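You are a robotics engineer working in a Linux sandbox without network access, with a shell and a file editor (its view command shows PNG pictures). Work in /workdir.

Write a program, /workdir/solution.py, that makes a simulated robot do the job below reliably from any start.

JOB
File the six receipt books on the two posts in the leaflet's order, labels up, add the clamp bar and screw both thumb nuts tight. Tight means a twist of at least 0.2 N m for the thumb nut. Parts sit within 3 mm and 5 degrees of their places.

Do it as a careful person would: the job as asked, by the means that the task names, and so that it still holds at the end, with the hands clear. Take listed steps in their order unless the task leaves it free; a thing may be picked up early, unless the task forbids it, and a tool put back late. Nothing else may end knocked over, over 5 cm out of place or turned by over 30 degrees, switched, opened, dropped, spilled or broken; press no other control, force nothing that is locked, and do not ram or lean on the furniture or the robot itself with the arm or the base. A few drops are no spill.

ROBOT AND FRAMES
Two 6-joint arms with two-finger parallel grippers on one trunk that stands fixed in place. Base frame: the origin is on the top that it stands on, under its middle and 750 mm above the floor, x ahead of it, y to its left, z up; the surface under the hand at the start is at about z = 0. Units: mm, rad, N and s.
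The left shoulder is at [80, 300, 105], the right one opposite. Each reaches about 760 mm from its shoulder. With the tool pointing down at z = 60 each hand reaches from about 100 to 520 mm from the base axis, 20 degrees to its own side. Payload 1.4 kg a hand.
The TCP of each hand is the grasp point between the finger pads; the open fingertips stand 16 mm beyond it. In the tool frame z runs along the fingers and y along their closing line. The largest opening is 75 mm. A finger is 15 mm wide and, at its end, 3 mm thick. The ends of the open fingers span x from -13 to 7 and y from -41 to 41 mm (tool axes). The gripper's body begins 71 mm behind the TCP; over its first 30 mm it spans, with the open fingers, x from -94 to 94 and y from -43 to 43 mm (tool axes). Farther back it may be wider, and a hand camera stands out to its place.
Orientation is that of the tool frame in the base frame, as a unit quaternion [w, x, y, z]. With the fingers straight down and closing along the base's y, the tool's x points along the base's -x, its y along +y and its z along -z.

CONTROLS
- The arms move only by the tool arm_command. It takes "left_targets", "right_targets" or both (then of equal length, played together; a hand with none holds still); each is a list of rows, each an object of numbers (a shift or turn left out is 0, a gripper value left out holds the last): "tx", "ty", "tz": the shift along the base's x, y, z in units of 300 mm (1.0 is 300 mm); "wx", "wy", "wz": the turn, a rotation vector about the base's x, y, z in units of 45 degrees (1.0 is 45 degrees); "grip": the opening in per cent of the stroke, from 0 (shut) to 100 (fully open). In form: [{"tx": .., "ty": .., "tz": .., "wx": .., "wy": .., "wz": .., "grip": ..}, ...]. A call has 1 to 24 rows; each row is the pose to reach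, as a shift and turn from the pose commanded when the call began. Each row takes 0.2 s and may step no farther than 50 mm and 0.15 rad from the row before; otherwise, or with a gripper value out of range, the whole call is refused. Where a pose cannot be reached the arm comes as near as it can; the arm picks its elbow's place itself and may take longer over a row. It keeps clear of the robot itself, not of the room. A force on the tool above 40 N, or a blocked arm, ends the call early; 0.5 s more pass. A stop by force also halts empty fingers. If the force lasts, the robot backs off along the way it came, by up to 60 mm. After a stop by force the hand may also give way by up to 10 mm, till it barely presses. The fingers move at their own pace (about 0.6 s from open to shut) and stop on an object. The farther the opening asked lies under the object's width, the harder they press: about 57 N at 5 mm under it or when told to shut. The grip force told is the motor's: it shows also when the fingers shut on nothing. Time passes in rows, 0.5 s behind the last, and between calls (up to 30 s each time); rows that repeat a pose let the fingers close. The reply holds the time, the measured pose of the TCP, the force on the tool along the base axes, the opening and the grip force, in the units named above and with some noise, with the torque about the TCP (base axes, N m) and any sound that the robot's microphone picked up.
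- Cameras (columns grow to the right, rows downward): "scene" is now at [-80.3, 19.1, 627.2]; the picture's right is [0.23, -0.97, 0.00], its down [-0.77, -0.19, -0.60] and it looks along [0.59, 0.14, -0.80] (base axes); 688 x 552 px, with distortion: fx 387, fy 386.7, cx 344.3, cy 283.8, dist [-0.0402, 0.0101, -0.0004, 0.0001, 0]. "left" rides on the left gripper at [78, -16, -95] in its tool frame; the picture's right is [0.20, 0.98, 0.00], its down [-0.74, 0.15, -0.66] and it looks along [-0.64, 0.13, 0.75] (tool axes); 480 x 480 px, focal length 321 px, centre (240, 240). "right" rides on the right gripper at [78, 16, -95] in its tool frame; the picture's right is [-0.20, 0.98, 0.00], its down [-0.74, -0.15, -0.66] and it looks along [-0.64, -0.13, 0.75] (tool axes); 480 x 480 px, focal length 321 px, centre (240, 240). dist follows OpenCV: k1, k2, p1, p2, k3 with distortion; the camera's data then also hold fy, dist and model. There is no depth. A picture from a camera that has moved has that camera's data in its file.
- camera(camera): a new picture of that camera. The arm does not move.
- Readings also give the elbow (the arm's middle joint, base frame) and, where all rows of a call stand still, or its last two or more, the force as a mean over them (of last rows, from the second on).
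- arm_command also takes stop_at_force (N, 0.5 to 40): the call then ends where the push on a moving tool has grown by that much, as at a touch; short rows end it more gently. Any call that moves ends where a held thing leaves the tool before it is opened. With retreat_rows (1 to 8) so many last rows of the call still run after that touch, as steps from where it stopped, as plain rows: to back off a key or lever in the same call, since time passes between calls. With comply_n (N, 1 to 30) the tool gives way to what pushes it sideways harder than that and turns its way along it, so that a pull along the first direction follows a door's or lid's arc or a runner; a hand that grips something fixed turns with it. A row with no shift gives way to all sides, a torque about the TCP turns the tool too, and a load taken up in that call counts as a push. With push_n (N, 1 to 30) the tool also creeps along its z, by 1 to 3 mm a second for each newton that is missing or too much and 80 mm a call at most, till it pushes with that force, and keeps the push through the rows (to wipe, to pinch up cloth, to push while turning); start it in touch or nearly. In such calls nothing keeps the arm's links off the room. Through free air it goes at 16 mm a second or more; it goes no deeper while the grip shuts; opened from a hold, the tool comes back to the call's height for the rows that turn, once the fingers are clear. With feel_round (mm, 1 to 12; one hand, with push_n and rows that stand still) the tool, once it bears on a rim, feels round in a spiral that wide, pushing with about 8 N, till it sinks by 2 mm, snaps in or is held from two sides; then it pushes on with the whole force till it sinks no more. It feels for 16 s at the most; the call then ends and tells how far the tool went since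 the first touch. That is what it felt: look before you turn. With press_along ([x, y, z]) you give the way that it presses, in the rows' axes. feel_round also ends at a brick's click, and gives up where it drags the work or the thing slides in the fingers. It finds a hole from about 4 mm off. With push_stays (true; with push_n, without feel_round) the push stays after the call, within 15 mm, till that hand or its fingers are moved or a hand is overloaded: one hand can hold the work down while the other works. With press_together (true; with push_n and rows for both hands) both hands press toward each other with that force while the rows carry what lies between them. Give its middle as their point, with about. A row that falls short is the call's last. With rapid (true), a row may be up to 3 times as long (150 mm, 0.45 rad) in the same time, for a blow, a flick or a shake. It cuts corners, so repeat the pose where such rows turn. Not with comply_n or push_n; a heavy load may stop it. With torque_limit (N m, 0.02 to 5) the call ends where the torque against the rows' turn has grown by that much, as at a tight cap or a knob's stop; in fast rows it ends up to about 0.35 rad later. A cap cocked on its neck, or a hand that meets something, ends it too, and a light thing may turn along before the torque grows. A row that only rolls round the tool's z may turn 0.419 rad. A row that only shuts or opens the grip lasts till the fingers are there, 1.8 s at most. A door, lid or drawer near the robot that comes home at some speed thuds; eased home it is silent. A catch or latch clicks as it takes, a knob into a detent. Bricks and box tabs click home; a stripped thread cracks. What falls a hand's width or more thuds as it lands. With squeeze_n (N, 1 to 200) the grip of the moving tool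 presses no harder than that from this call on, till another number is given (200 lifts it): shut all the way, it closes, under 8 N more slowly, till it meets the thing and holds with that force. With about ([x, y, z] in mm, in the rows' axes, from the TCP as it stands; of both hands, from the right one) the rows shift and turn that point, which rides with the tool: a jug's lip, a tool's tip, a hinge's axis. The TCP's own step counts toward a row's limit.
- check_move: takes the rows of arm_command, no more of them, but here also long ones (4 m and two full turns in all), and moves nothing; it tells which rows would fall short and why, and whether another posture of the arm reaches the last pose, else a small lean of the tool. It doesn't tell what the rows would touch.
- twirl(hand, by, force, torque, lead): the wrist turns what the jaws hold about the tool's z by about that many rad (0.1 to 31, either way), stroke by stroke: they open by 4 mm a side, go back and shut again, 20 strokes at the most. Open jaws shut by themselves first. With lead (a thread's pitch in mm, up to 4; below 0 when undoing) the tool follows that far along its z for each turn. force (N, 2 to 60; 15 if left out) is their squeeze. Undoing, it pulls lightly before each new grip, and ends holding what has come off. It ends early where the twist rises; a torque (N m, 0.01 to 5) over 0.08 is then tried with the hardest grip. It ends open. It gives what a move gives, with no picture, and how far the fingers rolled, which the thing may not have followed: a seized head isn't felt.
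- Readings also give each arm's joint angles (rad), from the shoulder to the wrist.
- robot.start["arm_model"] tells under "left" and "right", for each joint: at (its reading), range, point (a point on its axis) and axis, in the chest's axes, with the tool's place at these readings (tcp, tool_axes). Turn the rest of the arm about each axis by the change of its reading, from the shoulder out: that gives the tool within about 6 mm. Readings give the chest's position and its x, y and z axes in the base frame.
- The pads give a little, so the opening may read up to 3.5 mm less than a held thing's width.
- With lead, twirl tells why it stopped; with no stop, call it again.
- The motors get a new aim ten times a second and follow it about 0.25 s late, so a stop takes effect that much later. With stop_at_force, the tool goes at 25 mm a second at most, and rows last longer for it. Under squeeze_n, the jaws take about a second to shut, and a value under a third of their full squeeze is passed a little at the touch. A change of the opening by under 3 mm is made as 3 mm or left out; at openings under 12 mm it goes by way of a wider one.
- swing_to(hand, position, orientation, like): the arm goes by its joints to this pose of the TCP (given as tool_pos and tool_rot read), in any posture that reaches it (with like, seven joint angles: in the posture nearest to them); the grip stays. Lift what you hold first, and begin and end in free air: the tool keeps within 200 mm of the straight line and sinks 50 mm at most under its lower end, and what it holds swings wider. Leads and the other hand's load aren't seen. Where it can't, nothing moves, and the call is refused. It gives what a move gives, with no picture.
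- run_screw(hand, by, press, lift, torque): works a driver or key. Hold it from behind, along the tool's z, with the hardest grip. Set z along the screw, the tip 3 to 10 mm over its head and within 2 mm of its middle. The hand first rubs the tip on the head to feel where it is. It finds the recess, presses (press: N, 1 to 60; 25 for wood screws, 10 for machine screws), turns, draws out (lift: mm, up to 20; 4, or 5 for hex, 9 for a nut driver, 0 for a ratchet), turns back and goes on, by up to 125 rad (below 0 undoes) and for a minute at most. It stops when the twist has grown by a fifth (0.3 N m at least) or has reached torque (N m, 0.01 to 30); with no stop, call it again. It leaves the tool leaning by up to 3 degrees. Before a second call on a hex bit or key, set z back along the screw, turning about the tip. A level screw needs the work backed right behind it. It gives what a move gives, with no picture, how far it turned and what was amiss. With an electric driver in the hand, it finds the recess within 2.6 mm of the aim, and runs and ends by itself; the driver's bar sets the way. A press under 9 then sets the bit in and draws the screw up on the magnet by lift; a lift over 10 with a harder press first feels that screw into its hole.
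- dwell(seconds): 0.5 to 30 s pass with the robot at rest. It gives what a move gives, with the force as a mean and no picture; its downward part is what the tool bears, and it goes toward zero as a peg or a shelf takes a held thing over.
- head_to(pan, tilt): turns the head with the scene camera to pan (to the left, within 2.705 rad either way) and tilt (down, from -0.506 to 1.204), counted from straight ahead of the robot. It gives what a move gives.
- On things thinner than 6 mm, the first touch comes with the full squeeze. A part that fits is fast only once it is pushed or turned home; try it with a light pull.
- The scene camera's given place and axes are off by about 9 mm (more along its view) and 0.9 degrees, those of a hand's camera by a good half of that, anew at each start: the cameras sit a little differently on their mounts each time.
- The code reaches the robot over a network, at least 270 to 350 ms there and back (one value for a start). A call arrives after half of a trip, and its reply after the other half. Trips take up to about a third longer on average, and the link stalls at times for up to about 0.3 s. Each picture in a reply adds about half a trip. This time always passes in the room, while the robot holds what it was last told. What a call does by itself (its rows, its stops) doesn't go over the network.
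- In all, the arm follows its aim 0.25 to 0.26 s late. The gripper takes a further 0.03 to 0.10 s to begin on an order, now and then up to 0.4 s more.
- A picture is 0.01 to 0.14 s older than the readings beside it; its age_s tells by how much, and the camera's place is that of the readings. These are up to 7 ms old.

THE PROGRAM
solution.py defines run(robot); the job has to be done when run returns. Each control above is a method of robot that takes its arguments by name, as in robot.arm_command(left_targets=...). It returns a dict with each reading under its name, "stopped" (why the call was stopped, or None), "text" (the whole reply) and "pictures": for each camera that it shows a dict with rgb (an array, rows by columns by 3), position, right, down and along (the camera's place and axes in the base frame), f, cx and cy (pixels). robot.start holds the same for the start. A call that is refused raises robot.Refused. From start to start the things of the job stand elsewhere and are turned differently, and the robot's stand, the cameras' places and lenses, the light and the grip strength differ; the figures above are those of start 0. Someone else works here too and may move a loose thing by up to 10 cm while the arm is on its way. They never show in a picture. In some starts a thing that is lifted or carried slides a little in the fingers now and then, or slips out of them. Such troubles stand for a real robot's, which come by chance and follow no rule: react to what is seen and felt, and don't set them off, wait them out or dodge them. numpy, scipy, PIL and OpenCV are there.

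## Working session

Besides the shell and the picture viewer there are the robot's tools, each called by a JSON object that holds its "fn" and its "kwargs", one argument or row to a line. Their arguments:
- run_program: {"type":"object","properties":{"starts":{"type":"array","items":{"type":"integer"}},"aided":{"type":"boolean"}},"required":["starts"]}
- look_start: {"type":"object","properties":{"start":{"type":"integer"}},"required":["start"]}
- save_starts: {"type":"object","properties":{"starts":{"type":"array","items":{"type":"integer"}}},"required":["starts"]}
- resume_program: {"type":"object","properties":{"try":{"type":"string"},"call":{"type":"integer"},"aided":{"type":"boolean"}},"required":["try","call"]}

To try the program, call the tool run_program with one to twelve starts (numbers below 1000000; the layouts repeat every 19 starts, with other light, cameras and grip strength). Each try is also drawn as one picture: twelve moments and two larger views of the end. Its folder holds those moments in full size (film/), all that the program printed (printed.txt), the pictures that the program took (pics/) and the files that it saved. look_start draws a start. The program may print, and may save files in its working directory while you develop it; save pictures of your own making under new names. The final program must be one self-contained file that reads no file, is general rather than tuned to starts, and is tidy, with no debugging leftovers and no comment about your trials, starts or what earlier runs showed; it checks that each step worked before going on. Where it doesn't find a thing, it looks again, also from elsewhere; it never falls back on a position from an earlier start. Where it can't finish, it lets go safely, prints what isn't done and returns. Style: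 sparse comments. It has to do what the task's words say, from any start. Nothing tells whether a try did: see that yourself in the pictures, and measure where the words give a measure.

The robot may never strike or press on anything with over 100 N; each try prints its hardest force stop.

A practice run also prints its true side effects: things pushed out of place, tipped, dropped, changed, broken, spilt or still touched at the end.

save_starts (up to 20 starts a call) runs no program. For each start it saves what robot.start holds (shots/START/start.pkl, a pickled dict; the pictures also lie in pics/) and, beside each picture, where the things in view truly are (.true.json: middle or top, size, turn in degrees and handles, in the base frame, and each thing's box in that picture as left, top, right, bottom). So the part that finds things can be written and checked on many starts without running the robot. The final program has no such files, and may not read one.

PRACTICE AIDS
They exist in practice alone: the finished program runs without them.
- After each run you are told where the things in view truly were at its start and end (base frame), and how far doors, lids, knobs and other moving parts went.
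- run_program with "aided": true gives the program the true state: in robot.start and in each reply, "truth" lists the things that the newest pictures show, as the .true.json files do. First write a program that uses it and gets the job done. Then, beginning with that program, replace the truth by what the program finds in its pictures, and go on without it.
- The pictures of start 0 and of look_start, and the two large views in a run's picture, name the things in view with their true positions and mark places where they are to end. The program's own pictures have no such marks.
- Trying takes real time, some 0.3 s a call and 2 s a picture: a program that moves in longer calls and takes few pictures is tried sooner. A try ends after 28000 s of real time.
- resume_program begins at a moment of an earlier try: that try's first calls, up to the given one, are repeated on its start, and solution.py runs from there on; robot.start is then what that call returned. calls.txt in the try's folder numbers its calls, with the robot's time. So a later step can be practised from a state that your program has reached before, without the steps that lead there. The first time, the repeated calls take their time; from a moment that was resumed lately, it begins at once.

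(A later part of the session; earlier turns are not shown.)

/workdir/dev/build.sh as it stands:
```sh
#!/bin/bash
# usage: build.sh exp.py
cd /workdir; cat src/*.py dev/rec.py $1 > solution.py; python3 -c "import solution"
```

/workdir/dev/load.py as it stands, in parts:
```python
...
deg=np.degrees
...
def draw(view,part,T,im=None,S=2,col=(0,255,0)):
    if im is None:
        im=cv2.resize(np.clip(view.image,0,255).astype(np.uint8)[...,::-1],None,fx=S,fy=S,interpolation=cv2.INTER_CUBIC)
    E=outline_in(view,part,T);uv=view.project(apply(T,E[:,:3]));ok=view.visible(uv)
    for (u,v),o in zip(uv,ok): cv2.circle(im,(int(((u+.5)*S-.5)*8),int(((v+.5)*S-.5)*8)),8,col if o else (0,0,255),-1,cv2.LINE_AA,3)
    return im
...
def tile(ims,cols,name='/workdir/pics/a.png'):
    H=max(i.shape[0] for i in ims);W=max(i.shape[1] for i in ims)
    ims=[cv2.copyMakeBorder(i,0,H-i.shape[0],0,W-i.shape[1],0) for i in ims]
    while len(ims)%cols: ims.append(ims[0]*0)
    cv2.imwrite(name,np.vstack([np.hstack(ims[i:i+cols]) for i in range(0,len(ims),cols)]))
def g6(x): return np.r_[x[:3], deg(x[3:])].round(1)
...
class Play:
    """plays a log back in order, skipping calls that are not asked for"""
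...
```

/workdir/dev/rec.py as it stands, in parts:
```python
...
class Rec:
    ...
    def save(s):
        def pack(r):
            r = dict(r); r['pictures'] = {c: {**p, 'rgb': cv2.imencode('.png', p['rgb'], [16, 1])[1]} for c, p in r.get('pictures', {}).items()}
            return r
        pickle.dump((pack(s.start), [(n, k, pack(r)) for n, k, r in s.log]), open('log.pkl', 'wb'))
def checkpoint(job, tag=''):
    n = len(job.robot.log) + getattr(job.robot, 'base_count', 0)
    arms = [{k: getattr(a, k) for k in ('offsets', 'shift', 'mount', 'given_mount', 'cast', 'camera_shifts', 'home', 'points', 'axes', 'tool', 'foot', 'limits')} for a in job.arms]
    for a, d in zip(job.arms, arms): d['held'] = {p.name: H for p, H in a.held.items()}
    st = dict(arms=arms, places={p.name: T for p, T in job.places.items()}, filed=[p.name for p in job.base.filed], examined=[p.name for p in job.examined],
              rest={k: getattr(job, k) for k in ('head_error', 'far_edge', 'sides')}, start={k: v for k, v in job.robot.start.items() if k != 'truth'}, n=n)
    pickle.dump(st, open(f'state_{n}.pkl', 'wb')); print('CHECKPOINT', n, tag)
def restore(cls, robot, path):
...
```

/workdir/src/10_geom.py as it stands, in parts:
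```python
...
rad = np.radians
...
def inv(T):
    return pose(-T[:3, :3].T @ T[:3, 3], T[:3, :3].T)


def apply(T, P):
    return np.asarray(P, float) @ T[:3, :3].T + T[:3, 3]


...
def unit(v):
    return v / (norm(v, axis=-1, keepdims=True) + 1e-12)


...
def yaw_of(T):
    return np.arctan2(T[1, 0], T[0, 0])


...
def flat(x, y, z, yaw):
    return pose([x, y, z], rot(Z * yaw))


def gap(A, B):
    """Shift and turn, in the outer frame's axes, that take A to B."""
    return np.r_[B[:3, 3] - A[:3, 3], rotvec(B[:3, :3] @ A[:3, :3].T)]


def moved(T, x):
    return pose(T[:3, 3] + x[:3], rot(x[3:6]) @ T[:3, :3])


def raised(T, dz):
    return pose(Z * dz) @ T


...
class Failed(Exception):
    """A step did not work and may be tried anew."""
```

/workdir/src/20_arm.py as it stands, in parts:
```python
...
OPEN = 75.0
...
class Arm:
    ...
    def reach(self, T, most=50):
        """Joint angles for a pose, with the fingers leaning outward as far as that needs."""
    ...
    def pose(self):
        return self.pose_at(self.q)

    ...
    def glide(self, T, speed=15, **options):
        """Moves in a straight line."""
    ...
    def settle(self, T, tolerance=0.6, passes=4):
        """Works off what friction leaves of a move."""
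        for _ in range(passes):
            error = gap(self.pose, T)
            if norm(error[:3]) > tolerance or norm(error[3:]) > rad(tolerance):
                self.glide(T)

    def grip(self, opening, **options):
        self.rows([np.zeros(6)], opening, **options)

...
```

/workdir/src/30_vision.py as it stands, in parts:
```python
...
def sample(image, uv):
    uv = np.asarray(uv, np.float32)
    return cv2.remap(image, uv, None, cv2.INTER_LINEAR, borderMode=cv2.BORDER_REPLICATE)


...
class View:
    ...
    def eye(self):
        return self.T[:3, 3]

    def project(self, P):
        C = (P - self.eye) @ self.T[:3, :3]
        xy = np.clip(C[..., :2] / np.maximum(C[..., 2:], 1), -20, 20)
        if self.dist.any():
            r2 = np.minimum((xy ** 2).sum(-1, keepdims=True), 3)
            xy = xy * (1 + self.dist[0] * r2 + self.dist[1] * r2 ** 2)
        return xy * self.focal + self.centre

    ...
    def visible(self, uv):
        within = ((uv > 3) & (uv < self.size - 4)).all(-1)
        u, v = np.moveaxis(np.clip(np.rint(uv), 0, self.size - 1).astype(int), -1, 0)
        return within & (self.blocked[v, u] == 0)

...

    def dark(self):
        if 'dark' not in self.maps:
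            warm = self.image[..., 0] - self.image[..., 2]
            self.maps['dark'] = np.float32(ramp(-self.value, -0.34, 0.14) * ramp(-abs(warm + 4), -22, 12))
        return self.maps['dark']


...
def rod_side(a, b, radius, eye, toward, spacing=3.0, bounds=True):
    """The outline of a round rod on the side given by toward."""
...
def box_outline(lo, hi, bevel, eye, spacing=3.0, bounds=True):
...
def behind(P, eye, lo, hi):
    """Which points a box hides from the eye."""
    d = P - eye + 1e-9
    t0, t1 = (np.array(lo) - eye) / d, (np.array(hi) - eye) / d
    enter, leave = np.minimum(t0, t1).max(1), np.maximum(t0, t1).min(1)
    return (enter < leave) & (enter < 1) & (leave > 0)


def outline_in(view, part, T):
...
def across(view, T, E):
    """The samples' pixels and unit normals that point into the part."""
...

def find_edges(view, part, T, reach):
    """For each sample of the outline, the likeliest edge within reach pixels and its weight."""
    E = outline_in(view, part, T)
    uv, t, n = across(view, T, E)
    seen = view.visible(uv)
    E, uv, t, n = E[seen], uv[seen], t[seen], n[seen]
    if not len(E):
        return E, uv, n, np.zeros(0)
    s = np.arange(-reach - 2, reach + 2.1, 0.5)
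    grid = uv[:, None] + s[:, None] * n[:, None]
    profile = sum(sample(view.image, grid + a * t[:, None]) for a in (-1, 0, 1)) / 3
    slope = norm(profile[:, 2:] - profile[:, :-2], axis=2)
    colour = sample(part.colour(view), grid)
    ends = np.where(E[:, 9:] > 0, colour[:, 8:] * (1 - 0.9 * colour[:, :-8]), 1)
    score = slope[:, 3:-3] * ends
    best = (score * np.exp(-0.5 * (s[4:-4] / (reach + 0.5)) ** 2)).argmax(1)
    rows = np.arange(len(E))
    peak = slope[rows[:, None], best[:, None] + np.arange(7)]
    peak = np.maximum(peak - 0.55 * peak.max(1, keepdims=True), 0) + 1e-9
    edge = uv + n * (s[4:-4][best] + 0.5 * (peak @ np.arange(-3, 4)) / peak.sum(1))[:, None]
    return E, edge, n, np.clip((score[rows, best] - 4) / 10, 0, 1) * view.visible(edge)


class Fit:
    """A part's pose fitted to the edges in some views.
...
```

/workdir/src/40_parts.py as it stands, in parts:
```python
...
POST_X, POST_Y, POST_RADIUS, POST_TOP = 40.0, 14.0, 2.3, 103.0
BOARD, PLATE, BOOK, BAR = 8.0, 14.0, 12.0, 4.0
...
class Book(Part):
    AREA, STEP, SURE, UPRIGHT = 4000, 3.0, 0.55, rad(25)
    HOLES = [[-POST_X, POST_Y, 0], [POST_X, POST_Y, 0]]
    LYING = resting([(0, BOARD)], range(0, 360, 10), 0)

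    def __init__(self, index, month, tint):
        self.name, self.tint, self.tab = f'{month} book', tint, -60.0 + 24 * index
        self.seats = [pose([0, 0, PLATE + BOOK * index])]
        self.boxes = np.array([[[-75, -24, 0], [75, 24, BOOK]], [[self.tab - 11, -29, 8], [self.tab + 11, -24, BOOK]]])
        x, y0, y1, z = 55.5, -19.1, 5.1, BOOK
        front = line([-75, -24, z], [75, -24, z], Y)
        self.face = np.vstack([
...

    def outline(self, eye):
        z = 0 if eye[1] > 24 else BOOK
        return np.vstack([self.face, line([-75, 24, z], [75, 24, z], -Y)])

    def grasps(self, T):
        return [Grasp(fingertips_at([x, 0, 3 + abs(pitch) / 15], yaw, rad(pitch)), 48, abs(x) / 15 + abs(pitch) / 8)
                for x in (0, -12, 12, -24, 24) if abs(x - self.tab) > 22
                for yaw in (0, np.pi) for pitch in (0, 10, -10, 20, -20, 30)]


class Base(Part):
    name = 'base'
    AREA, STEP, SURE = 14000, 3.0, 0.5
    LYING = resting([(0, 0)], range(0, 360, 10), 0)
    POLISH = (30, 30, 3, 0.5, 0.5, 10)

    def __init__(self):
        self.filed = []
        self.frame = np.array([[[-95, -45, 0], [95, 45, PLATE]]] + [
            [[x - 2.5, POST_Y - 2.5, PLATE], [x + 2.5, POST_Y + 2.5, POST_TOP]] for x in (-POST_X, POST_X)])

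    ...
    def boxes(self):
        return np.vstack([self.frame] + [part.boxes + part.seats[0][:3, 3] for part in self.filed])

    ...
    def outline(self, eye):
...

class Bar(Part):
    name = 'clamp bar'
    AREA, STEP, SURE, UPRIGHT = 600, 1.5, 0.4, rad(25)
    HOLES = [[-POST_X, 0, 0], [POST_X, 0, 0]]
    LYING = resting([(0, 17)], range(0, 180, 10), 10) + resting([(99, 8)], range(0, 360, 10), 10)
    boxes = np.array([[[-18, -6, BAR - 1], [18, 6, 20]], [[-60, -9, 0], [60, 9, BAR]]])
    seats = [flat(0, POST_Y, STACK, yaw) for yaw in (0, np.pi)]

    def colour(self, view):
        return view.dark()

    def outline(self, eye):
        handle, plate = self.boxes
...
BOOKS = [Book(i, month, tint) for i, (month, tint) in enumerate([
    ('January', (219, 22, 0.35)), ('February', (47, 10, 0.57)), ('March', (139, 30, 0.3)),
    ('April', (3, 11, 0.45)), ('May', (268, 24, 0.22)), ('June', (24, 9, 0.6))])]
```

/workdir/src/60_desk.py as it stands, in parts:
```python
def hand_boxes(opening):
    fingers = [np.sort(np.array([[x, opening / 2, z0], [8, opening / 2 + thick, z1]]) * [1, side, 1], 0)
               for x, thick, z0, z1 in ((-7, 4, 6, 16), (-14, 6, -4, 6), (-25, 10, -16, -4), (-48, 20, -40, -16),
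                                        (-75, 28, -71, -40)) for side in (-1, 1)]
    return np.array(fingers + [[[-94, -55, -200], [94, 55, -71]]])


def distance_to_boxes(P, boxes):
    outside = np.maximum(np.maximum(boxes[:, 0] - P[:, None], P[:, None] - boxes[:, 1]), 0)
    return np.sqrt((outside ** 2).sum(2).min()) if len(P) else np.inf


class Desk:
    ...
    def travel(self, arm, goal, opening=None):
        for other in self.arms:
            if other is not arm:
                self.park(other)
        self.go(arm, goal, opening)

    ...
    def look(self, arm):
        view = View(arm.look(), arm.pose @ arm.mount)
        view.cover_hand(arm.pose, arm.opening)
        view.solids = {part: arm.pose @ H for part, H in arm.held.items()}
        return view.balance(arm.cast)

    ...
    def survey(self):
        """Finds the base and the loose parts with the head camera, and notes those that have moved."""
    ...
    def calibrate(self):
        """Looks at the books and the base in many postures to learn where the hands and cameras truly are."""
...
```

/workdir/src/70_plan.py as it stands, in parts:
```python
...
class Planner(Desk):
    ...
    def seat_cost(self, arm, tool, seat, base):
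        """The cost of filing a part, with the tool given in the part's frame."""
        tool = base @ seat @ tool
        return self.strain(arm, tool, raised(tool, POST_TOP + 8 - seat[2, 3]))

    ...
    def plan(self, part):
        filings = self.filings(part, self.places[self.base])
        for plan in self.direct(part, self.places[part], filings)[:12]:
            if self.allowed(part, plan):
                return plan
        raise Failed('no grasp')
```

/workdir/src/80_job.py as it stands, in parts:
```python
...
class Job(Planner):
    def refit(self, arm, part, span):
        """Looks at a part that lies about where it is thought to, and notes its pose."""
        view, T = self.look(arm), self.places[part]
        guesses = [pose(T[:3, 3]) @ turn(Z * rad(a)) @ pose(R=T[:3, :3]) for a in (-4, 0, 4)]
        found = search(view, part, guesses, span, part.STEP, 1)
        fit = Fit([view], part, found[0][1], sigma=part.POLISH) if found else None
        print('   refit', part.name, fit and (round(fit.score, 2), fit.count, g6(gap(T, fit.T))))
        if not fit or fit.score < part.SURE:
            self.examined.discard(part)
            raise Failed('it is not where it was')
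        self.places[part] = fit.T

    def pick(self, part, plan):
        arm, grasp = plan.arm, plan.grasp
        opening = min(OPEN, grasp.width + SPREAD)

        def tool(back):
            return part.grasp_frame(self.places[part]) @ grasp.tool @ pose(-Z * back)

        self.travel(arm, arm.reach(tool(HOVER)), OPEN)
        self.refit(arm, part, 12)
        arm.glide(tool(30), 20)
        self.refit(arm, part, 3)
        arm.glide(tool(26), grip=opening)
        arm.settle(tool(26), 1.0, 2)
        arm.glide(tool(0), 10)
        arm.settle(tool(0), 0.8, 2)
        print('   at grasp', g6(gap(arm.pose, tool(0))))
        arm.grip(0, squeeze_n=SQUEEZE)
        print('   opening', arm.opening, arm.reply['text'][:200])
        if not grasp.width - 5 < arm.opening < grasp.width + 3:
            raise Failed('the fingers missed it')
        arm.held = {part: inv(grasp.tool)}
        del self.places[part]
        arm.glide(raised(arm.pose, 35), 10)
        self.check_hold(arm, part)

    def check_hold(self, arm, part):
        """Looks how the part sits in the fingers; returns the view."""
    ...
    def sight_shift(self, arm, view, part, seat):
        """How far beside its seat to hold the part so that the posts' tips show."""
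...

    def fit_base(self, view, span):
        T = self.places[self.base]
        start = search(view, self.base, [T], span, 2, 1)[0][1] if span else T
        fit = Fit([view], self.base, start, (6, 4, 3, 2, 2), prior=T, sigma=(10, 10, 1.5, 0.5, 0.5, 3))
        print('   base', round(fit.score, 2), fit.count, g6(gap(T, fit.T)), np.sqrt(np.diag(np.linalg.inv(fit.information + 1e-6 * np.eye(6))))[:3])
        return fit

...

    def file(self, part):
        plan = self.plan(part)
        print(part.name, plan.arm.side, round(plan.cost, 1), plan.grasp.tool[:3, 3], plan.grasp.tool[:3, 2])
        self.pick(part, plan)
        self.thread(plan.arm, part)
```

{"fn": "run_program", "kwargs": {
  "starts": [19],
  "aided": true
}}

```text
start 19: the program ran to its end; ended at 187 s after 104 calls; force stops 0; side effects: none; picture: runs/012_start19/film.png
truly, at the start (base frame, mm): post file base middle [280.0, 114.0, 51.0], turned -8.0 degrees; january receipt book middle [274.0, -149.0, 14.0], turned -95.0 degrees; february receipt book middle [367.0, 340.0, 14.0], turned -94.0 degrees; march receipt book middle [175.0, 306.0, 14.0], turned 102.0 degrees; april receipt book middle [190.0, -138.0, 14.0], turned -98.0 degrees; may receipt book middle [283.0, 343.0, 14.0], turned -89.0 degrees; june receipt book middle [357.0, -159.0, 14.0], turned -99.0 degrees; clamp bar middle [452.0, 255.0, 17.0], turned -69.0 degrees; thumb nut middle [337.0, -266.0, 10.0], turned -176.0 degrees; thumb nut middle [435.0, -197.0, 16.0], turned -151.0 degrees; left receipt board middle [301.0, 343.0, 4.0], turned -92.0 degrees; ballpoint pen middle [271.0, -320.0, 4.0], turned -172.0 degrees; right receipt board middle [292.0, -151.0, 4.0], turned -97.0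 degrees; tape roll middle [655.0, 385.0, 24.0], turned 180.0 degrees; file cover middle [519.0, -591.0, 44.0], turned to -0.0 degrees (shut 0.0, open 178.0); lever arch file middle [520.0, -590.0, 23.0], turned 138.0 degrees
truly, at the end (base frame, mm): post file base middle [280.0, 114.0, 51.0], turned -8.0 degrees; january receipt book middle [291.0, 111.0, 41.0], turned -9.0 degrees; february receipt book middle [279.0, 113.0, 74.0], turned -8.0 degrees; march receipt book middle [175.0, 306.0, 14.0], turned 102.0 degrees; april receipt book middle [190.0, -138.0, 14.0], turned -98.0 degrees; may receipt book middle [283.0, 343.0, 14.0], turned -89.0 degrees; june receipt book middle [357.0, -159.0, 14.0], turned -99.0 degrees; clamp bar middle [452.0, 255.0, 17.0], turned -69.0 degrees; thumb nut middle [337.0, -266.0, 10.0], turned -176.0 degrees; thumb nut middle [435.0, -197.0, 16.0], turned -151.0 degrees; left receipt board middle [301.0, 343.0, 4.0], turned -92.0 degrees; ballpoint pen middle [271.0, -320.0, 4.0], turned -172.0 degrees; right receipt board middle [292.0, -151.0, 4.0], turned -97.0 degrees; file cover middle [426.0, -666.0, 119.0], turned to -0.0 degrees (shut 0.0, open 178.0); lever arch file middle [425.0, -665.0, 83.0], turned -144.0 degrees; receipt file leaflet middle [683.0, 111.0, 133.0], turned -90.0 degrees
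truly, parts that move: file cover turns from 0 (shut) to 178 (open) degrees: -0 at the start, -0 to -0 on the way, -0 at the end; file cover turns from 0 (shut) to 178 (open) degrees: -0 at the start, -0 to -0 on the way, -0 at the end; file cover turns from 0 (shut) to 178 (open) degrees: -0 at the start, -0 to -0 on the way, -0 at the end
1]))
   refit January book (np.float32(0.92), 243, array([ 0.3,  0.1, -0.2, -0.1, -0.1,  0. ]))
   at grasp [-0.2 -0.2  1.1 -0.2  0.  -0.1]
   opening 47.7 time: 116.3
left_tool_pos: [274.6, -153.1, 36.3]
left_tool_rot: [0.134, 0.728, 0.66, -0.129]
left_wrist_force: [1.2, 0.1, 1.2]
left_mean force: [1.51, -1.76, 0.79]
left_ft_torque: [0.02, 0.05, 0.0]
le
   hold 0.9 213 [-1.8  0.1 -0.3  0.1 -0.3  0. ] 47.7
   hold 0.9 213 [-0. -0. -0.  0. -0. -0.] 47.7
   shift [ 20.35 -51.1   -0.07]
   hold 0.91 213 [ 0.1 -0.  -0.1  0.1  0.   0. ] 47.7
   base 0.55 145 [ 7.9 -0.6  0.4  0.6 -0.9 -0.3] [0.29 0.21 0.5 ]
   above [ 0.1 -0.6 92.7 -0.1 -0.1 -0. ]
   hold 0.91 213 [-0.1  0.   0.1 -0.  -0.1 -0. ] 47.7
   base 0.68 16 [ 6.1 -1.6  0.5  0.   0.   0.1] [4.48 2.19 5.56]
   above [-0.   0.6 92.2 -0.  -0.1 -0. ]
   in [ 0.1  0.5 88.2  0.  -0.3 -0.1] [ 2.5 -2.6  6.6]
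   hold 0.91 213 [ 0.2 -0.  -0.1 -0.   1.1  0. ] 47.7
   base 0.84 17 [ 5.4 -1.5  1.3  0.   0.1  0.1] [6.63 1.23 2.25]
   in [ 0.1  0.5 88.4 -0.   0.8 -0.1] [ 2.5 -2.6  6.6]
   down [ 2.5 -1.5 19.6 -0.6 -0.   0.2] [ 0.9 -1.6  1.1]
   seated 0.04 [ -3.1  15.   -2.5  -2.7   5.8 -21.8]
CHECKPOINT 75 January book
February book left 1.3 [ 0.  0. 19.] [ 0.  0. -1.]
   refit February book (np.float32(0.95), 225, array([ 0.4,  0.5,  1.3,  1.4, -0.2,  0.2]))
   refit February book (np.float32(0.91), 235, array([ 0.1, -0.8, -0.2, -0.4,  0.1, -0.2]))
   at grasp [-0.2 -0.1 -0.7  0.2  0.4  0.1]
   opening 47.7 time: 157.7
left_tool_pos: [370.6, 341.0, 28.7]
left_tool_rot: [-0.004, 0.737, 0.675, 0.021]
left_wrist_force: [-0.8, -0.8, 1.1]
left_mean force: [-1.73, -0.39, -0.07]
left_ft_torque: [0.01, -0.01, 0.
   hold 0.96 210 [ 0.2  0.1 -0.5  0.4  0.3 -0.3] 47.7
   hold 0.96 210 [ 0.   0.   0.  -0.1 -0.  -0. ] 47.7
   shift [ 20.12 -51.19  -0.28]
   hold 0.94 210 [-0.1 -0.  -0.1  0.1  0.2 -0. ] 47.7
   base 0.63 167 [-6.5  1.2  0.5 -0.7  0.6  0.2] [0.22 0.19 0.36]
   above [ 0.2  0.4 81.4 -0.2 -0.1  0.2]
   hold 0.95 210 [-0.1 -0.   0.2  0.  -0.2  0. ] 47.7
   base 0.95 19 [ 0.  -0.   0.4  0.   0.1  0.4] [991.2  344.1  938.77]
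   above [ 0.6  0.9 79.1  0.   0.1  0. ]
   in [ 0.1 -0.7 71.3 -0.1  0.  -0.1] [ 1.2 -0.3  0.3]
   hold 0.95 210 [ 0.  0. -0. -0.  0. -0.] 47.7
   base 1.0 19 [-0.2 -1.7  0.3  0.   0.   0.1] [990.29 303.79 951.55]
   in [ 0.1 -1.2 70.8 -0.1 -0.1 -0.1] [ 1.2 -0.3  0.3]
   down [ 0.4 -1.6 38.8 -1.7 -2.4 -0. ] [ 0.9  0.3 23.3]
   seated 0.98 [-1.7 -0.  42.9 -0.   3.7  0. ]
CHECKPOINT 104 February book
```

```bash
cd /workdir && head -20 runs/012_start19/printed.txt | cut -c1-150; ls runs/012_start19/pics | tr '\n' ' '; cat dev/mont.py; cd runs/012_start19/pics; python3 /workdir/dev/mont.py /workdir/pics/a.png 4 0.75 $(ls *_left.png | tail -16 | head -16 | sed -n '5,8p;13,16p')
```

```text
CHECKPOINT 42 cal
base (279.2,116.3,1.1) yaw -8.3 up [0.27 0.03]
January book (272.9,-151.5,7.9) yaw -94.9 up [-0.02  0.04]
February book (367.9,342.9,7.5) yaw -94.2 up [-0.01 -0.  ]
March book (171.3,308.4,8.0) yaw 102.2 up [ 0.06 -0.01]
April book (188.7,-140.9,8.2) yaw -98.1 up [0.02 0.02]
May book (283.6,345.7,7.8) yaw -89.2 up [-0.01 -0.08]
June book (355.4,-161.5,7.2) yaw -98.8 up [0.06 0.2 ]
clamp bar (453.9,257.1,2.5) yaw 108.7 up [ 1.19 -0.08]
first thumb nut (441.2,-199.0,7.0) yaw -80.2 up [-41.43  -6.63]
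second thumb nut (327.4,-258.3,14.0) yaw 17.7 up [ 17.39 -54.59]
January book left 2.5 [-5.47  0.   19.37] [ 0.34  0.   -0.94]
   refit January book (np.float32(0.93), 243, array([ 4.9,  2.7, 10.3, -0.8,  0.6,  0.1]))
   refit January book (np.float32(0.92), 243, array([ 0.3,  0.1, -0.2, -0.1, -0.1,  0. ]))
   at grasp [-0.2 -0.2  1.1 -0.2  0.  -0.1]
   opening 47.7 time: 116.3
left_tool_pos: [274.6, -153.1, 36.3]
left_tool_rot: [0.134, 0.728, 0.66, -0.129]
left_wrist_force: [1.2, 0.1, 1.2]
left_mean force: [1.51, -1.76, 0.79]
000_left.json 000_left.png 000_right.json 000_right.png 000_scene.json 000_scene.png 005_scene.json 005_scene.png 007_left.json 007_left.png 010_left.json 010_left.png 013_left.json 013_left.png 015_left.json 015_left.png 018_left.json 018_left.png 020_left.json 020_left.png 023_left.json 023_left.png 025_left.json 025_left.png 028_left.json 028_left.png 034_right.json 034_right.png 036_right.json 036_right.png 039_right.json 039_right.png 041_right.json 041_right.png 044_right.json 044_right.png 046_right.json 046_right.png 049_right.json 049_right.png 051_right.json 051_right.png 054_right.json 054_right.png 061_left.json 061_left.png 063_left.json 063_left.png 074_left.json 074_left.png 075_left.json 075_left.png 079_left.json 079_left.png 085_left.json 085_left.png 089_left.json 089_left.png 094_left.json 094_left.png 097_left.json 097_left.png 099_left.json 099_left.png 108_left.json 108_left.png 109_left.json 109_left.png 113_left.json 113_left.png 118_left.json 118_left.png 123_left.json 123_left.png 128_left.json 128_left.png import sys,cv2,numpy as np
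# usage: mont.py out cols scale files...
out,cols,sc=sys.argv[1],int(sys.argv[2]),float(sys.argv[3])
ims=[]
for f in sys.argv[4:]:
    im=cv2.imread(f); im=cv2.resize(im,None,fx=sc,fy=sc,interpolation=cv2.INTER_CUBIC if sc>1 else cv2.INTER_AREA)
    cv2.putText(im,f.split('/')[-1][:-4],(4,14),0,0.5,(0,255,255),1); ims.append(im)
H=max(i.shape[0] for i in ims);W=max(i.shape[1] for i in ims)
ims=[cv2.copyMakeBorder(i,0,H-i.shape[0],0,W-i.shape[1],0) for i in ims]
while len(ims)%cols: ims.append(ims[0]*0)
cv2.imwrite(out,np.vstack([np.hstack(ims[i:i+cols]) for i in range(0,len(ims),cols)]))
```

View /workdir/pics/a.png

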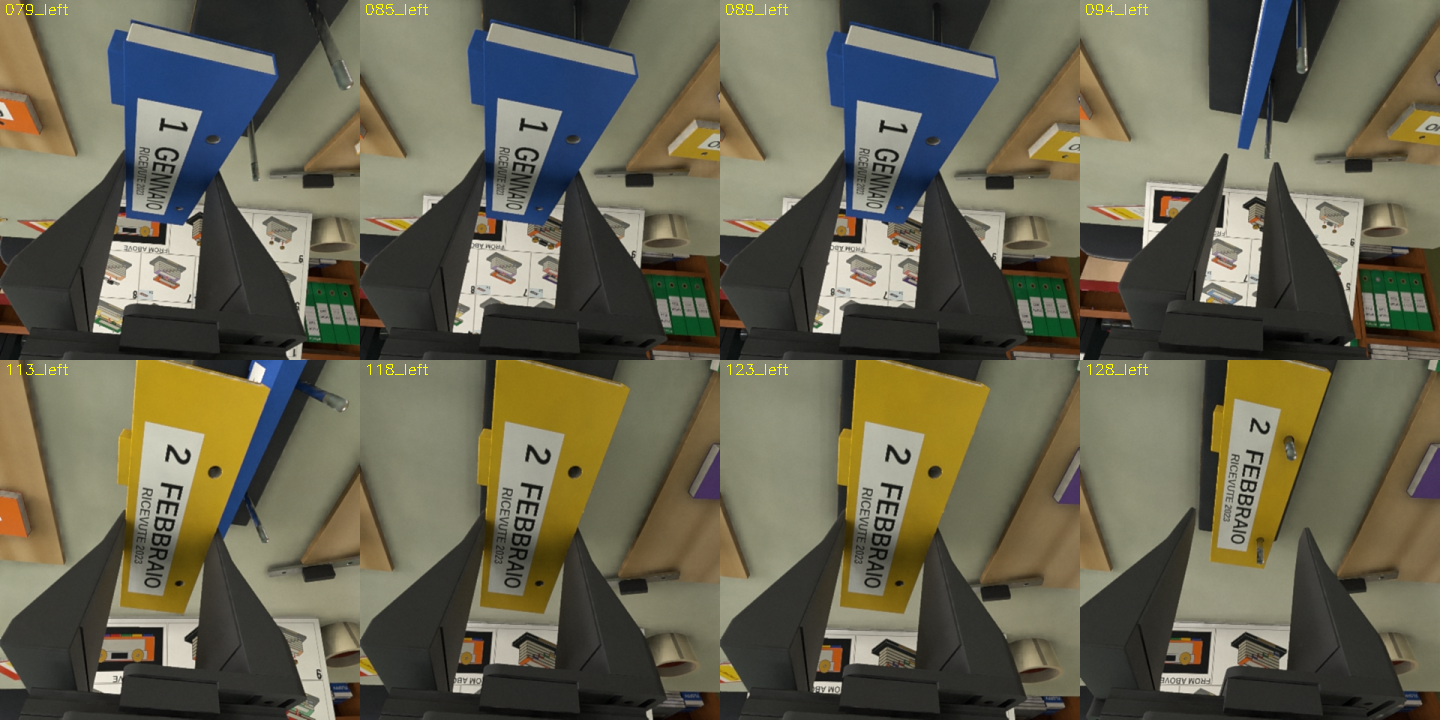

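```bash
cd /workdir && cat > /tmp/a.py <<'E'
exec(open('/workdir/dev/load.py').read())
j=Job(Play('012_start19'))
j.survey();j.calibrate()
for a in j.arms: print(deg(a.offsets),g6(gap(a.given_mount,a.mount)),a.shift)
ims=[]
old=Job.fit_base
def fb(s,view,span):
    f=old(s,view,span); ims.append(draw(view,s.base,f.T,S=2)); return f
Job.fit_base=fb
j.file(BOOKS[0]); j.file(BOOKS[1])
tile([ims[0][:600,300:],ims[1][:600,300:],ims[3][:600,300:]],3)
E
python3 /tmp/a.py | grep -v "^left_\|^le" | head -3
```

```text
[-0.47 -0.59  1.04  0.89 -1.24  0.59] [ 6.5  6.3  0.1  0.8 -0.1  0. ] [7.19 2.53 0.77]
[ 0.83  0.54  2.01  0.87  2.96 -1.51] [  4.6   4.7 -11.2   0.    0.3  -0.3] [9.46 2.96 8.61]
January book left 2.5 [-5.47  0.   19.37] [ 0.34  0.   -0.94]
```

View /workdir/pics/a.png

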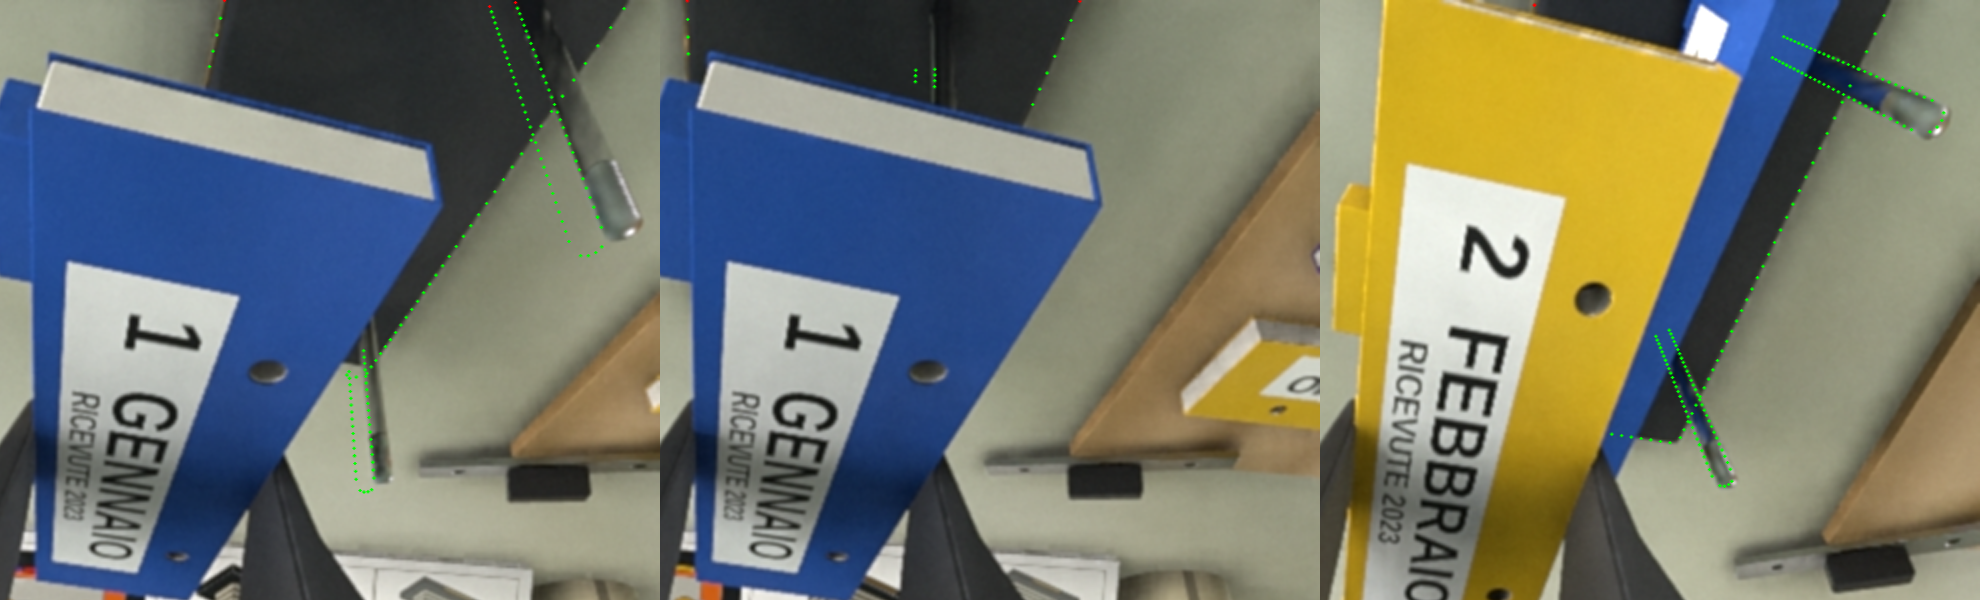

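```bash
cd /workdir && python3 - <<'E'
def sub(f,a,b,n=1):
    s=open(f).read(); assert a in s,(f,a); open(f,'w').write(s.replace(a,b) if n==0 else s.replace(a,b,n))
f='src/30_vision.py'
sub(f,'''    def dark(self):''','''    def gradients(self, blur):
        if blur not in self.maps:
            soft = cv2.GaussianBlur(self.image, (0, 0), blur)
            self.maps[blur] = [cv2.Sobel(soft, -1, dx, 1 - dx, scale=blur / 8) for dx in (1, 0)]
        return self.maps[blur]

    def dark(self):''')
sub(f,'''def find_edges(''','''def edge_search(view, part, poses, span, rise, step, keep=4):
    """The best few of these poses, each shifted about, by how well edges run along the part's outline."""
    grid = np.arange(-span, span + 0.1, step)
    shifts = np.array(list(itertools.product(grid, grid, np.arange(-rise, rise + 0.1, 2 * step))))
    found = []
    for T in poses:
        E = outline_in(view, part, T)
        uv, _, n = across(view, T, E)
        near = (abs(uv - view.centre) < view.centre + 30).all(1)
        if near.sum() < 8:
            continue
        uv = view.project(apply(T, E[near, :3]) + shifts[:, None])
        slope = sum(sample(g, uv) * n[near, i, None] for i, g in enumerate(view.gradients(max(1.0, 1.2 * step))))
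        score = np.where(view.visible(uv), np.tanh(norm(slope, axis=2) / 12), 0.25).mean(1)
        for _ in range(keep):
            best = shifts[score.argmax()]
            found.append((score.max(), pose(best) @ T))
            score[norm((shifts - best) * [1, 1, 0.3], axis=1) < 2.2 * step] = 0
    return [T for _, T in sorted(found, key=lambda f: -f[0])[:keep]]


def swivelled(T, *angles):
    return [moved(T, np.r_[0, 0, 0, 0, 0, rad(angle)]) for angle in angles]


def find_edges(''')
E
cat > /tmp/a.py <<'E'
exec(open('/workdir/dev/load.py').read())
j=Job(Play('012_start19'))
j.survey();j.calibrate()
ims=[];V=[]
old=Job.fit_base
T0=j.places[j.base]
def fb(s,view,span):
    if span:
      for d in ([0,0,0,0,0,0],[5,-4,4,0,0,.02],[-6,3,-5,0,0,-.02]):
        t=time.time()
        T=moved(T0,np.array(d,float))
        fits=[Fit([view],s.base,S,(3,2,2),prior=T,sigma=(10,10,5,1,1,3)) for S in edge_search(view,s.base,swivelled(T,-1.5,0,1.5),9,6,1.0)]
        for f in fits: print('  F',round(f.score,2),f.count,g6(gap(T0,f.T)))
        print('  t',time.time()-t)
      ims.append(draw(view,s.base,max(fits,key=lambda f:f.score).T,S=2))
    return old(s,view,span)
Job.fit_base=fb
j.file(BOOKS[0]); j.file(BOOKS[1])
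tile([i[:600,300:] for i in ims],2)
E
python3 /tmp/a.py | grep "^  [Ft]"
```

```text
  F 0.86 136 [ 2.5  0.3  0.6 -0.6  0.1  0.3]
  F 0.88 136 [ 2.5  0.3  0.6 -0.6  0.1  0.2]
  F 0.84 136 [ 2.5  0.3  0.6 -0.6  0.   0.3]
  F 0.87 136 [ 2.5  0.3  0.6 -0.6  0.1  0.3]
  t 0.18373751640319824
  F 0.88 136 [ 2.5  0.3  0.6 -0.6  0.1  0.3]
  F 0.88 136 [ 2.5  0.3  0.6 -0.6  0.1  0.2]
  F 0.87 136 [ 2.5  0.3  0.6 -0.6  0.1  0.3]
  F 0.86 136 [ 2.5  0.3  0.7 -0.6  0.1  0.3]
  t 0.15704011917114258
  F 0.85 136 [ 2.5  0.4  0.6 -0.6  0.1  0.3]
  F 0.87 136 [ 2.6  0.3  0.6 -0.6  0.   0.2]
  F 0.87 136 [ 2.5  0.3  0.6 -0.6  0.1  0.2]
  F 0.66 116 [-3.5 -0.2  2.5  0.6 -1.3 -0.5]
  t 0.14251184463500977
  F 0.61 167 [ 1.1  0.2  1.9 -0.5  0.   0.1]
  F 0.6 167 [ 1.1  0.2  1.9 -0.5 -0.   0.1]
  F 0.61 167 [ 1.2  0.3  1.4 -0.3 -0.1  0. ]
  F 0.63 167 [ 1.2  0.3  1.4 -0.3 -0.1  0. ]
  t 0.18019914627075195
  F 0.61 167 [ 1.1  0.2  1.9 -0.5 -0.   0. ]
  F 0.64 167 [ 1.2  0.4  1.3 -0.2 -0.1  0. ]
  F 0.6 167 [ 1.   0.2  1.9 -0.5  0.   0.1]
  F 0.65 167 [ 1.1  0.3  1.6 -0.2 -0.1  0. ]
  t 0.17473554611206055
  F 0.61 167 [ 1.2  0.4  1.3 -0.3 -0.2  0. ]
  F 0.62 167 [ 1.1  0.2  1.7 -0.5 -0.   0. ]
  F 0.62 167 [ 1.1  0.2  1.8 -0.5 -0.   0. ]
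  F 0.61 167 [ 1.1  0.2  1.9 -0.5 -0.   0. ]
  t 0.17899394035339355
```

View /workdir/pics/a.png

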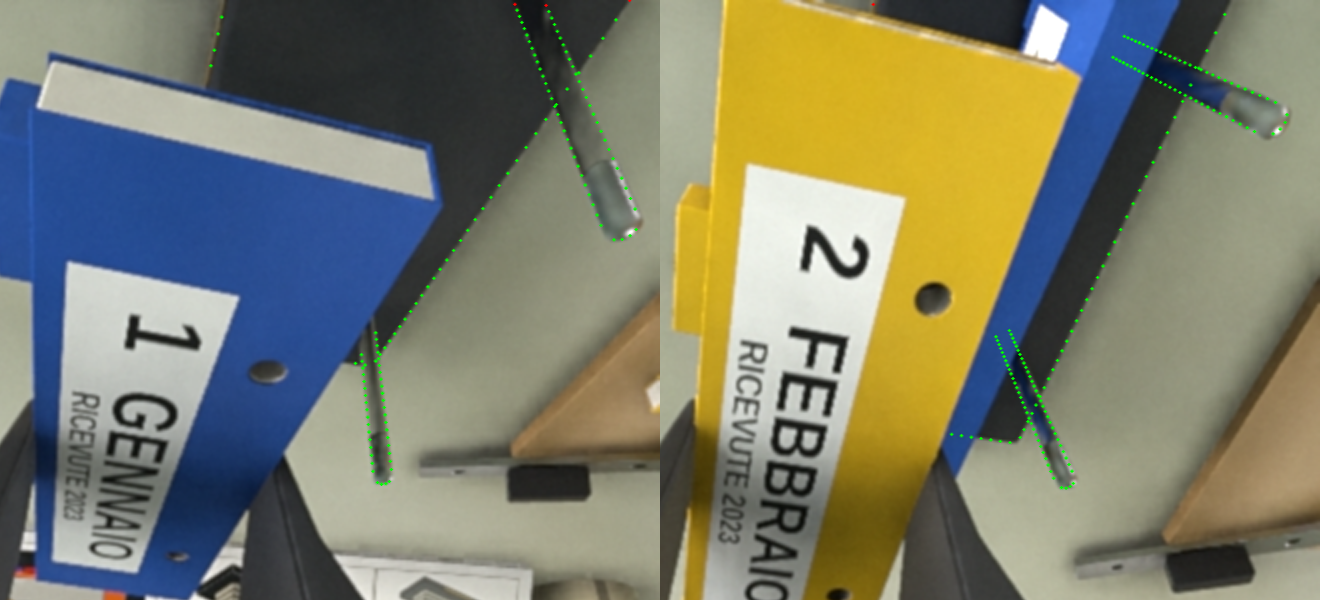

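```bash
cd /workdir && python3 - <<'E'
f='src/80_job.py'
s=open(f).read()
i=s.index("    def fit_base("); j=s.index("    def file(")
s=s[:i]+'''    def fit_base(self, view):
        """The base's pose as this view shows it."""
        T = self.places[self.base]
        for angles, span, rise, step in (((0,), 7, 6, 1.0), ((-4, -2, 0, 2, 4), 18, 9, 1.5)):
            fits = [Fit([view], self.base, start, (4, 3, 2, 2), prior=T, sigma=(15, 15, 5, 1, 1, 3))
                    for start in edge_search(view, self.base, swivelled(T, *angles), span, rise, step)]
            fit = max(fits, key=lambda fit: fit.score, default=None)
            print('   base', round(fit.score, 2), fit.count, g6(gap(T, fit.T)), np.sqrt(np.diag(np.linalg.inv(fit.information + 1e-6 * np.eye(6))))[:3])
            if fit and fit.score > 0.66:
                break
        if not fit or fit.score < self.base.SURE:
            self.examined.discard(self.base)
            raise Failed('the base is not where it was')
        self.places[self.base] = flat(*fit.T[:2, 3], 0, yaw_of(fit.T))
        return fit.T

    def posts_through(self, view, part, T, height):
        """How clearly both posts stand out of the holes of a part at T, that high above the base's underside."""
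        base = T @ inv(part.seats[0]) @ pose(Z * (part.seats[0][2, 3] - height))
        view.solids[part] = T
        scores = []
        for x in (-POST_X, POST_X):
            post = Post(x, height + part.THICK + 2)
            fits = [Fit([view], post, start, (2, 2), prior=base, sigma=(0.7, 0.7, 2, 1, 1, 0.1))
                    for start in edge_search(view, post, [base], 1.5, 3, 0.5, 2)]
            scores.append(max([(round(float(fit.score), 2), fit.count) for fit in fits], default=0))
        return scores

    def thread(self, arm, part, view):
        base = self.places[self.base]
        seat = min(part.seats, key=lambda S: self.seat_cost(arm, inv(arm.held[part]), S, base))

        def tool(z):
            return base @ raised(seat, z - seat[2, 3]) @ inv(arm.held[part])

        def height():
            return apply(inv(base) @ arm.pose @ arm.held[part], part.HOLES)[:, 2]

        def miss():
            return g6(gap(raised(seat, -seat[2, 3]), inv(base) @ arm.pose @ arm.held[part]))

        shift = self.sight_shift(arm, view, part, seat)
        print('   shift', shift)
        self.travel(arm, arm.reach(pose(shift) @ tool(POST_TOP + 22)))
        arm.glide(pose(shift) @ tool(POST_TOP + 8))
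        base = self.fit_base(self.check_hold(arm, part))
        arm.glide(pose(shift * 0.7) @ tool(POST_TOP + 6))
        base2 = self.fit_base(self.check_hold(arm, part))
        print('   second sight', g6(gap(raised(base, 103), raised(base2, 103))), apply(base2, [0, 14, 103]) - apply(base, [0, 14, 103]))
        arm.glide(tool(POST_TOP + 5))
        arm.settle(tool(POST_TOP + 3), 0.4, 3)
        print('   above', miss())
        arm.glide(tool(POST_TOP - 8), 3)
        print('   in', miss(), arm.force)
        if height().max() > POST_TOP - 3:
            raise Failed('it did not go on')
        arm.glide(tool(max(POST_TOP - 28, seat[2, 3] + 2)), 6)
        view = self.check_hold(arm, part)
        print('   through', miss(), arm.force, self.posts_through(view, part, arm.pose @ arm.held[part], height().mean()))
        posts = apply(base, [[x, POST_Y, POST_TOP] for x in (-POST_X, POST_X)])
        low = seat[2, 3] + 2
        while distance_to_boxes(apply(inv(tool(low)), posts), hand_boxes(OPEN)[-1:]) < 4:
            low += 1
        arm.glide(tool(low), 10)
        print('   down', low, miss(), arm.force)
        arm.grip(arm.opening + 14)
        arm.held = {}
        arm.glide(raised(arm.pose, POST_TOP + 10 - low))
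        view = self.look(arm)
        view.solids = {self.base: base}
        fit = Fit([view], part, base @ seat)
        self.base.filed.append(part)
        print('   seated', round(fit.score, 2), g6(gap(seat, inv(base) @ fit.T)))

'''+s[j:]
s=s.replace('''        self.pick(part, plan)
        self.thread(plan.arm, part)''','''        self.thread(plan.arm, part, self.pick(part, plan))''')
s=s.replace("        self.check_hold(arm, part)\n\n    def check_hold","        return self.check_hold(arm, part)\n\n    def check_hold")
s=s.replace("print('   opening', arm.opening, arm.reply['text'][:200])","print('   opening', arm.opening)")
s=s.replace("fit and (round(fit.score, 2), fit.count, g6(gap(T, fit.T))))","*(fit and (round(fit.score, 2), fit.count, g6(gap(T, fit.T))) or ()))")
open(f,'w').write(s)
f='src/40_parts.py'
s=open(f).read()
i=s.index("    def outline(self, eye):\n        edges, boxes = [box_outline(*self.frame[0]"); j=s.index("class Bar(Part)")
s=s[:i]+'''    def outline(self, eye):
        E = np.vstack([box_outline(*self.frame[0], 2, eye, 4)] + [post.outline(eye) for post in self.posts])
        for lo, hi in self.boxes[3:]:
            E = E[~behind(E[:, :3], eye, lo - 1.5, hi + 1.5)]
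        return E


'''+s[j:]
s=s.replace("class Base(Part):",'''class Post:
    """What shows of a post above some height, in the base's frame."""

    def __init__(self, x, low):
        self.foot, self.top = np.array([[x, POST_Y, low], [x, POST_Y, POST_TOP - POST_RADIUS]])

    def colour(self, view):
        return view.dark()

    def outline(self, eye):
        side = unit(np.cross(Z, eye - self.top))
        up = unit(np.cross(eye - self.top, side))
        edges = [rod_side(self.foot, self.top, POST_RADIUS, eye, s * side, 2, False) for s in (-1, 1)]
        for a in rad([-50, -25, 0, 25, 50]):
            out = up * np.cos(a) + side * np.sin(a)
            edges.append([np.r_[self.top + POST_RADIUS * out, np.cross(out, unit(eye - self.top)), -out, 0]])
        return np.vstack(edges)


class Base(Part):''')
s=s.replace("        self.filed = []\n","        self.filed, self.posts = [], [Post(x, PLATE + 4) for x in (-POST_X, POST_X)]\n")
s=s.replace("    HOLES = [[-POST_X, POST_Y, 0], [POST_X, POST_Y, 0]]\n","    HOLES, THICK = [[-POST_X, POST_Y, 0], [POST_X, POST_Y, 0]], BOOK\n")
s=s.replace("    HOLES = [[-POST_X, 0, 0], [POST_X, 0, 0]]\n","    HOLES, THICK = [[-POST_X, 0, 0], [POST_X, 0, 0]], BAR\n")
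open(f,'w').write(s)
E
cat > /tmp/exp.py <<'E'
def run(robot):
    robot = Rec(robot)
    try:
        job = restore(Job, robot, '/workdir/runs/012_start19/state_42.pkl')
        for part in BOOKS + [job.bar]:
            job.file(part); checkpoint(job, part.name)
    except Exception:
        traceback.print_exc(file=__import__('sys').stdout)
    finally:
        robot.save()
E
dev/build.sh /tmp/exp.py
```

```text
(no output)
```

{"fn": "resume_program", "kwargs": {
  "try": "012_start19",
  "call": 42,
  "aided": true
}}

```text
start 19: the program ran to its end; ended at 174 s after 54 calls; force stops 0; side effects: rf february is still touched; picture: runs/013_start19/film.png
truly, at the start (base frame, mm): post file base middle [280.0, 114.0, 51.0], turned -8.0 degrees; january receipt book middle [274.0, -149.0, 14.0], turned -95.0 degrees; february receipt book middle [367.0, 340.0, 14.0], turned -94.0 degrees; march receipt book middle [175.0, 306.0, 14.0], turned 102.0 degrees; april receipt book middle [190.0, -138.0, 14.0], turned -98.0 degrees; may receipt book middle [283.0, 343.0, 14.0], turned -89.0 degrees; june receipt book middle [357.0, -159.0, 14.0], turned -99.0 degrees; clamp bar middle [452.0, 255.0, 17.0], turned -69.0 degrees; thumb nut middle [337.0, -266.0, 10.0], turned -176.0 degrees; thumb nut middle [435.0, -197.0, 16.0], turned -151.0 degrees; left receipt board middle [301.0, 343.0, 4.0], turned -92.0 degrees; ballpoint pen middle [271.0, -320.0, 4.0], turned -172.0 degrees; right receipt board middle [292.0, -151.0, 4.0], turned -97.0 degrees; tape roll middle [655.0, 385.0, 24.0], turned 180.0 degrees; file cover middle [519.0, -591.0, 44.0], turned to -0.0 degrees (shut 0.0, open 178.0); lever arch file middle [520.0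, -590.0, 23.0], turned 138.0 degrees
truly, at the end (base frame, mm): post file base middle [280.0, 114.0, 51.0], turned -8.0 degrees; january receipt book middle [280.0, 112.0, 22.0], turned -8.0 degrees; february receipt book middle [282.0, 111.0, 109.0], turned -8.0 degrees; march receipt book middle [175.0, 306.0, 14.0], turned 102.0 degrees; april receipt book middle [190.0, -138.0, 14.0], turned -98.0 degrees; may receipt book middle [283.0, 343.0, 14.0], turned -89.0 degrees; june receipt book middle [357.0, -159.0, 14.0], turned -99.0 degrees; clamp bar middle [452.0, 255.0, 17.0], turned -69.0 degrees; thumb nut middle [337.0, -266.0, 10.0], turned -176.0 degrees; thumb nut middle [435.0, -197.0, 16.0], turned -151.0 degrees; left receipt board middle [301.0, 343.0, 4.0], turned -92.0 degrees; ballpoint pen middle [271.0, -320.0, 4.0], turned -172.0 degrees; right receipt board middle [292.0, -151.0, 4.0], turned -97.0 degrees; file cover middle [426.0, -666.0, 119.0], turned to -0.0 degrees (shut 0.0, open 178.0); lever arch file middle [425.0, -665.0, 83.0], turned -144.0 degrees; receipt file leaflet middle [683.0, 111.0, 133.0], turned -90.0 degrees
truly, parts that move: file cover turns from 0 (shut) to 178 (open) degrees: -0 at the start, -0 to -0 on the way, -0 at the end; file cover turns from 0 (shut) to 178 (open) degrees: -0 at the start, -0 to -0 on the way, -0 at the end; file cover turns from 0 (shut) to 178 (open) degrees: -0 at the start, -0 to -0 on the way, -0 at the end
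January book left 2.5 [-5.47  0.   19.37] [ 0.34  0.   -0.94]
   refit January book 0.95 243 [ 4.4  2.8 10.1 -0.8  0.6 -0. ]
   refit January book 0.92 243 [ 0.4 -0.  -0.4 -0.1 -0.2  0.1]
   at grasp [-0.2  0.5 -0.6  0.3 -0.1 -0.2]
   opening 47.7
   hold 0.91 214 [-0.8  0.1  0.  -0.1  0.2  0.2] 47.7
   shift [ 20.35 -51.1   -0.07]
   hold 0.91 214 [ 0.1 -0.  -0.1  0.1  0.   0. ] 47.7
   base 0.81 155 [ 1.9  0.5  0.7 -0.6  0.4  0.4] [0.26 0.13 0.24]
   hold 0.9 214 [-0.   0.   0.  -0.1 -0.  -0. ] 47.7
   base 0.74 112 [ 0.4 -0.4  1.4 -0.7  0.6 -0.2] [0.41 0.19 0.4 ]
   second sight [ 0.4 -0.4 -0.5 -0.1 -0.1 -0.3] [ 0.27 -0.31 -0.49]
   above [  0.5  -0.1 106.4  -0.2  -0.3  -0.1]
   in [-0.6 -0.1 96.2 -0.2  0.2 -0.1] [-0.9  0.2  0.7]
   hold 0.83 214 [ 0.  -0.  -0.1  0.2 -0.  -0.1] 47.7
   through [-0.6 -0.6 75.3 -0.5 -0.1  0.1] [ 2.5 -3.   1.5] [(0.67, 9), (0.87, 15)]
   down 26.0 [-0.5 -0.7 26.9 -0.3  0.2  0. ] [-0.8  1.9 -0.1]
   seated 0.88 [-2.  -0.7  3.8  1.3 -1.4 -0.3]
CHECKPOINT 73 January book
February book left 1.2 [ 0.  0. 19.] [ 0.  0. -1.]
   refit February book 0.96 226 [ 0.4 -0.1  1.1  1.4 -0.3  0.2]
   refit February book 0.96 236 [ 0.2 -0.8 -0.2 -0.2  0.4 -0.2]
   at grasp [ 0.  -0.2  1.2  0.1 -0.  -0. ]
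   opening 47.7
   hold 0.96 208 [-0.2  0.1 -1.4  0.2 -0.4  0.3] 47.7
   shift [ 20.48 -51.04   0.  ]
   hold 0.93 208 [ 0.  -0.  -0.2 -0.   0.1 -0. ] 47.7
   base 0.81 197 [-1.1  0.6  1.8 -0.2  0.1 -0.1] [0.16 0.14 0.27]
   hold 0.93 208 [ 0.  0.  0.  0. -0.  0.] 47.7
   base 0.83 111 [-0.3  0.1  0.9 -0.1  0.2  0. ] [0.45 0.28 0.75]
   second sight [-0.3  0.1 -0.9  0.1  0.   0. ] [-0.2  -0.02 -0.85]
   above [ -0.3  -0.  105.9  -0.5   0.1   0.1]
   in [  1.9  -1.7 102.8  -0.8  -0.9  -0.1] [ 3.3 -1.6  7.2]
Traceback (most recent call last):
  File "solution.py", line 1375, in run
    job.file(part); checkpoint(job, part.name)
    ~~~~~~~~^^^^^^
  File "solution.py", line 1330, in file
    self.thread(plan.arm, part, self.pick(part, plan))
    ~~~~~~~~~~~^^^^^^^^^^^^^^^^^^^^^^^^^^^^^^^^^^^^^^^
  File "solution.py", line 1308, in thread
    raise Failed('it did not go on')
<run_path>.Failed: it did not go on
```

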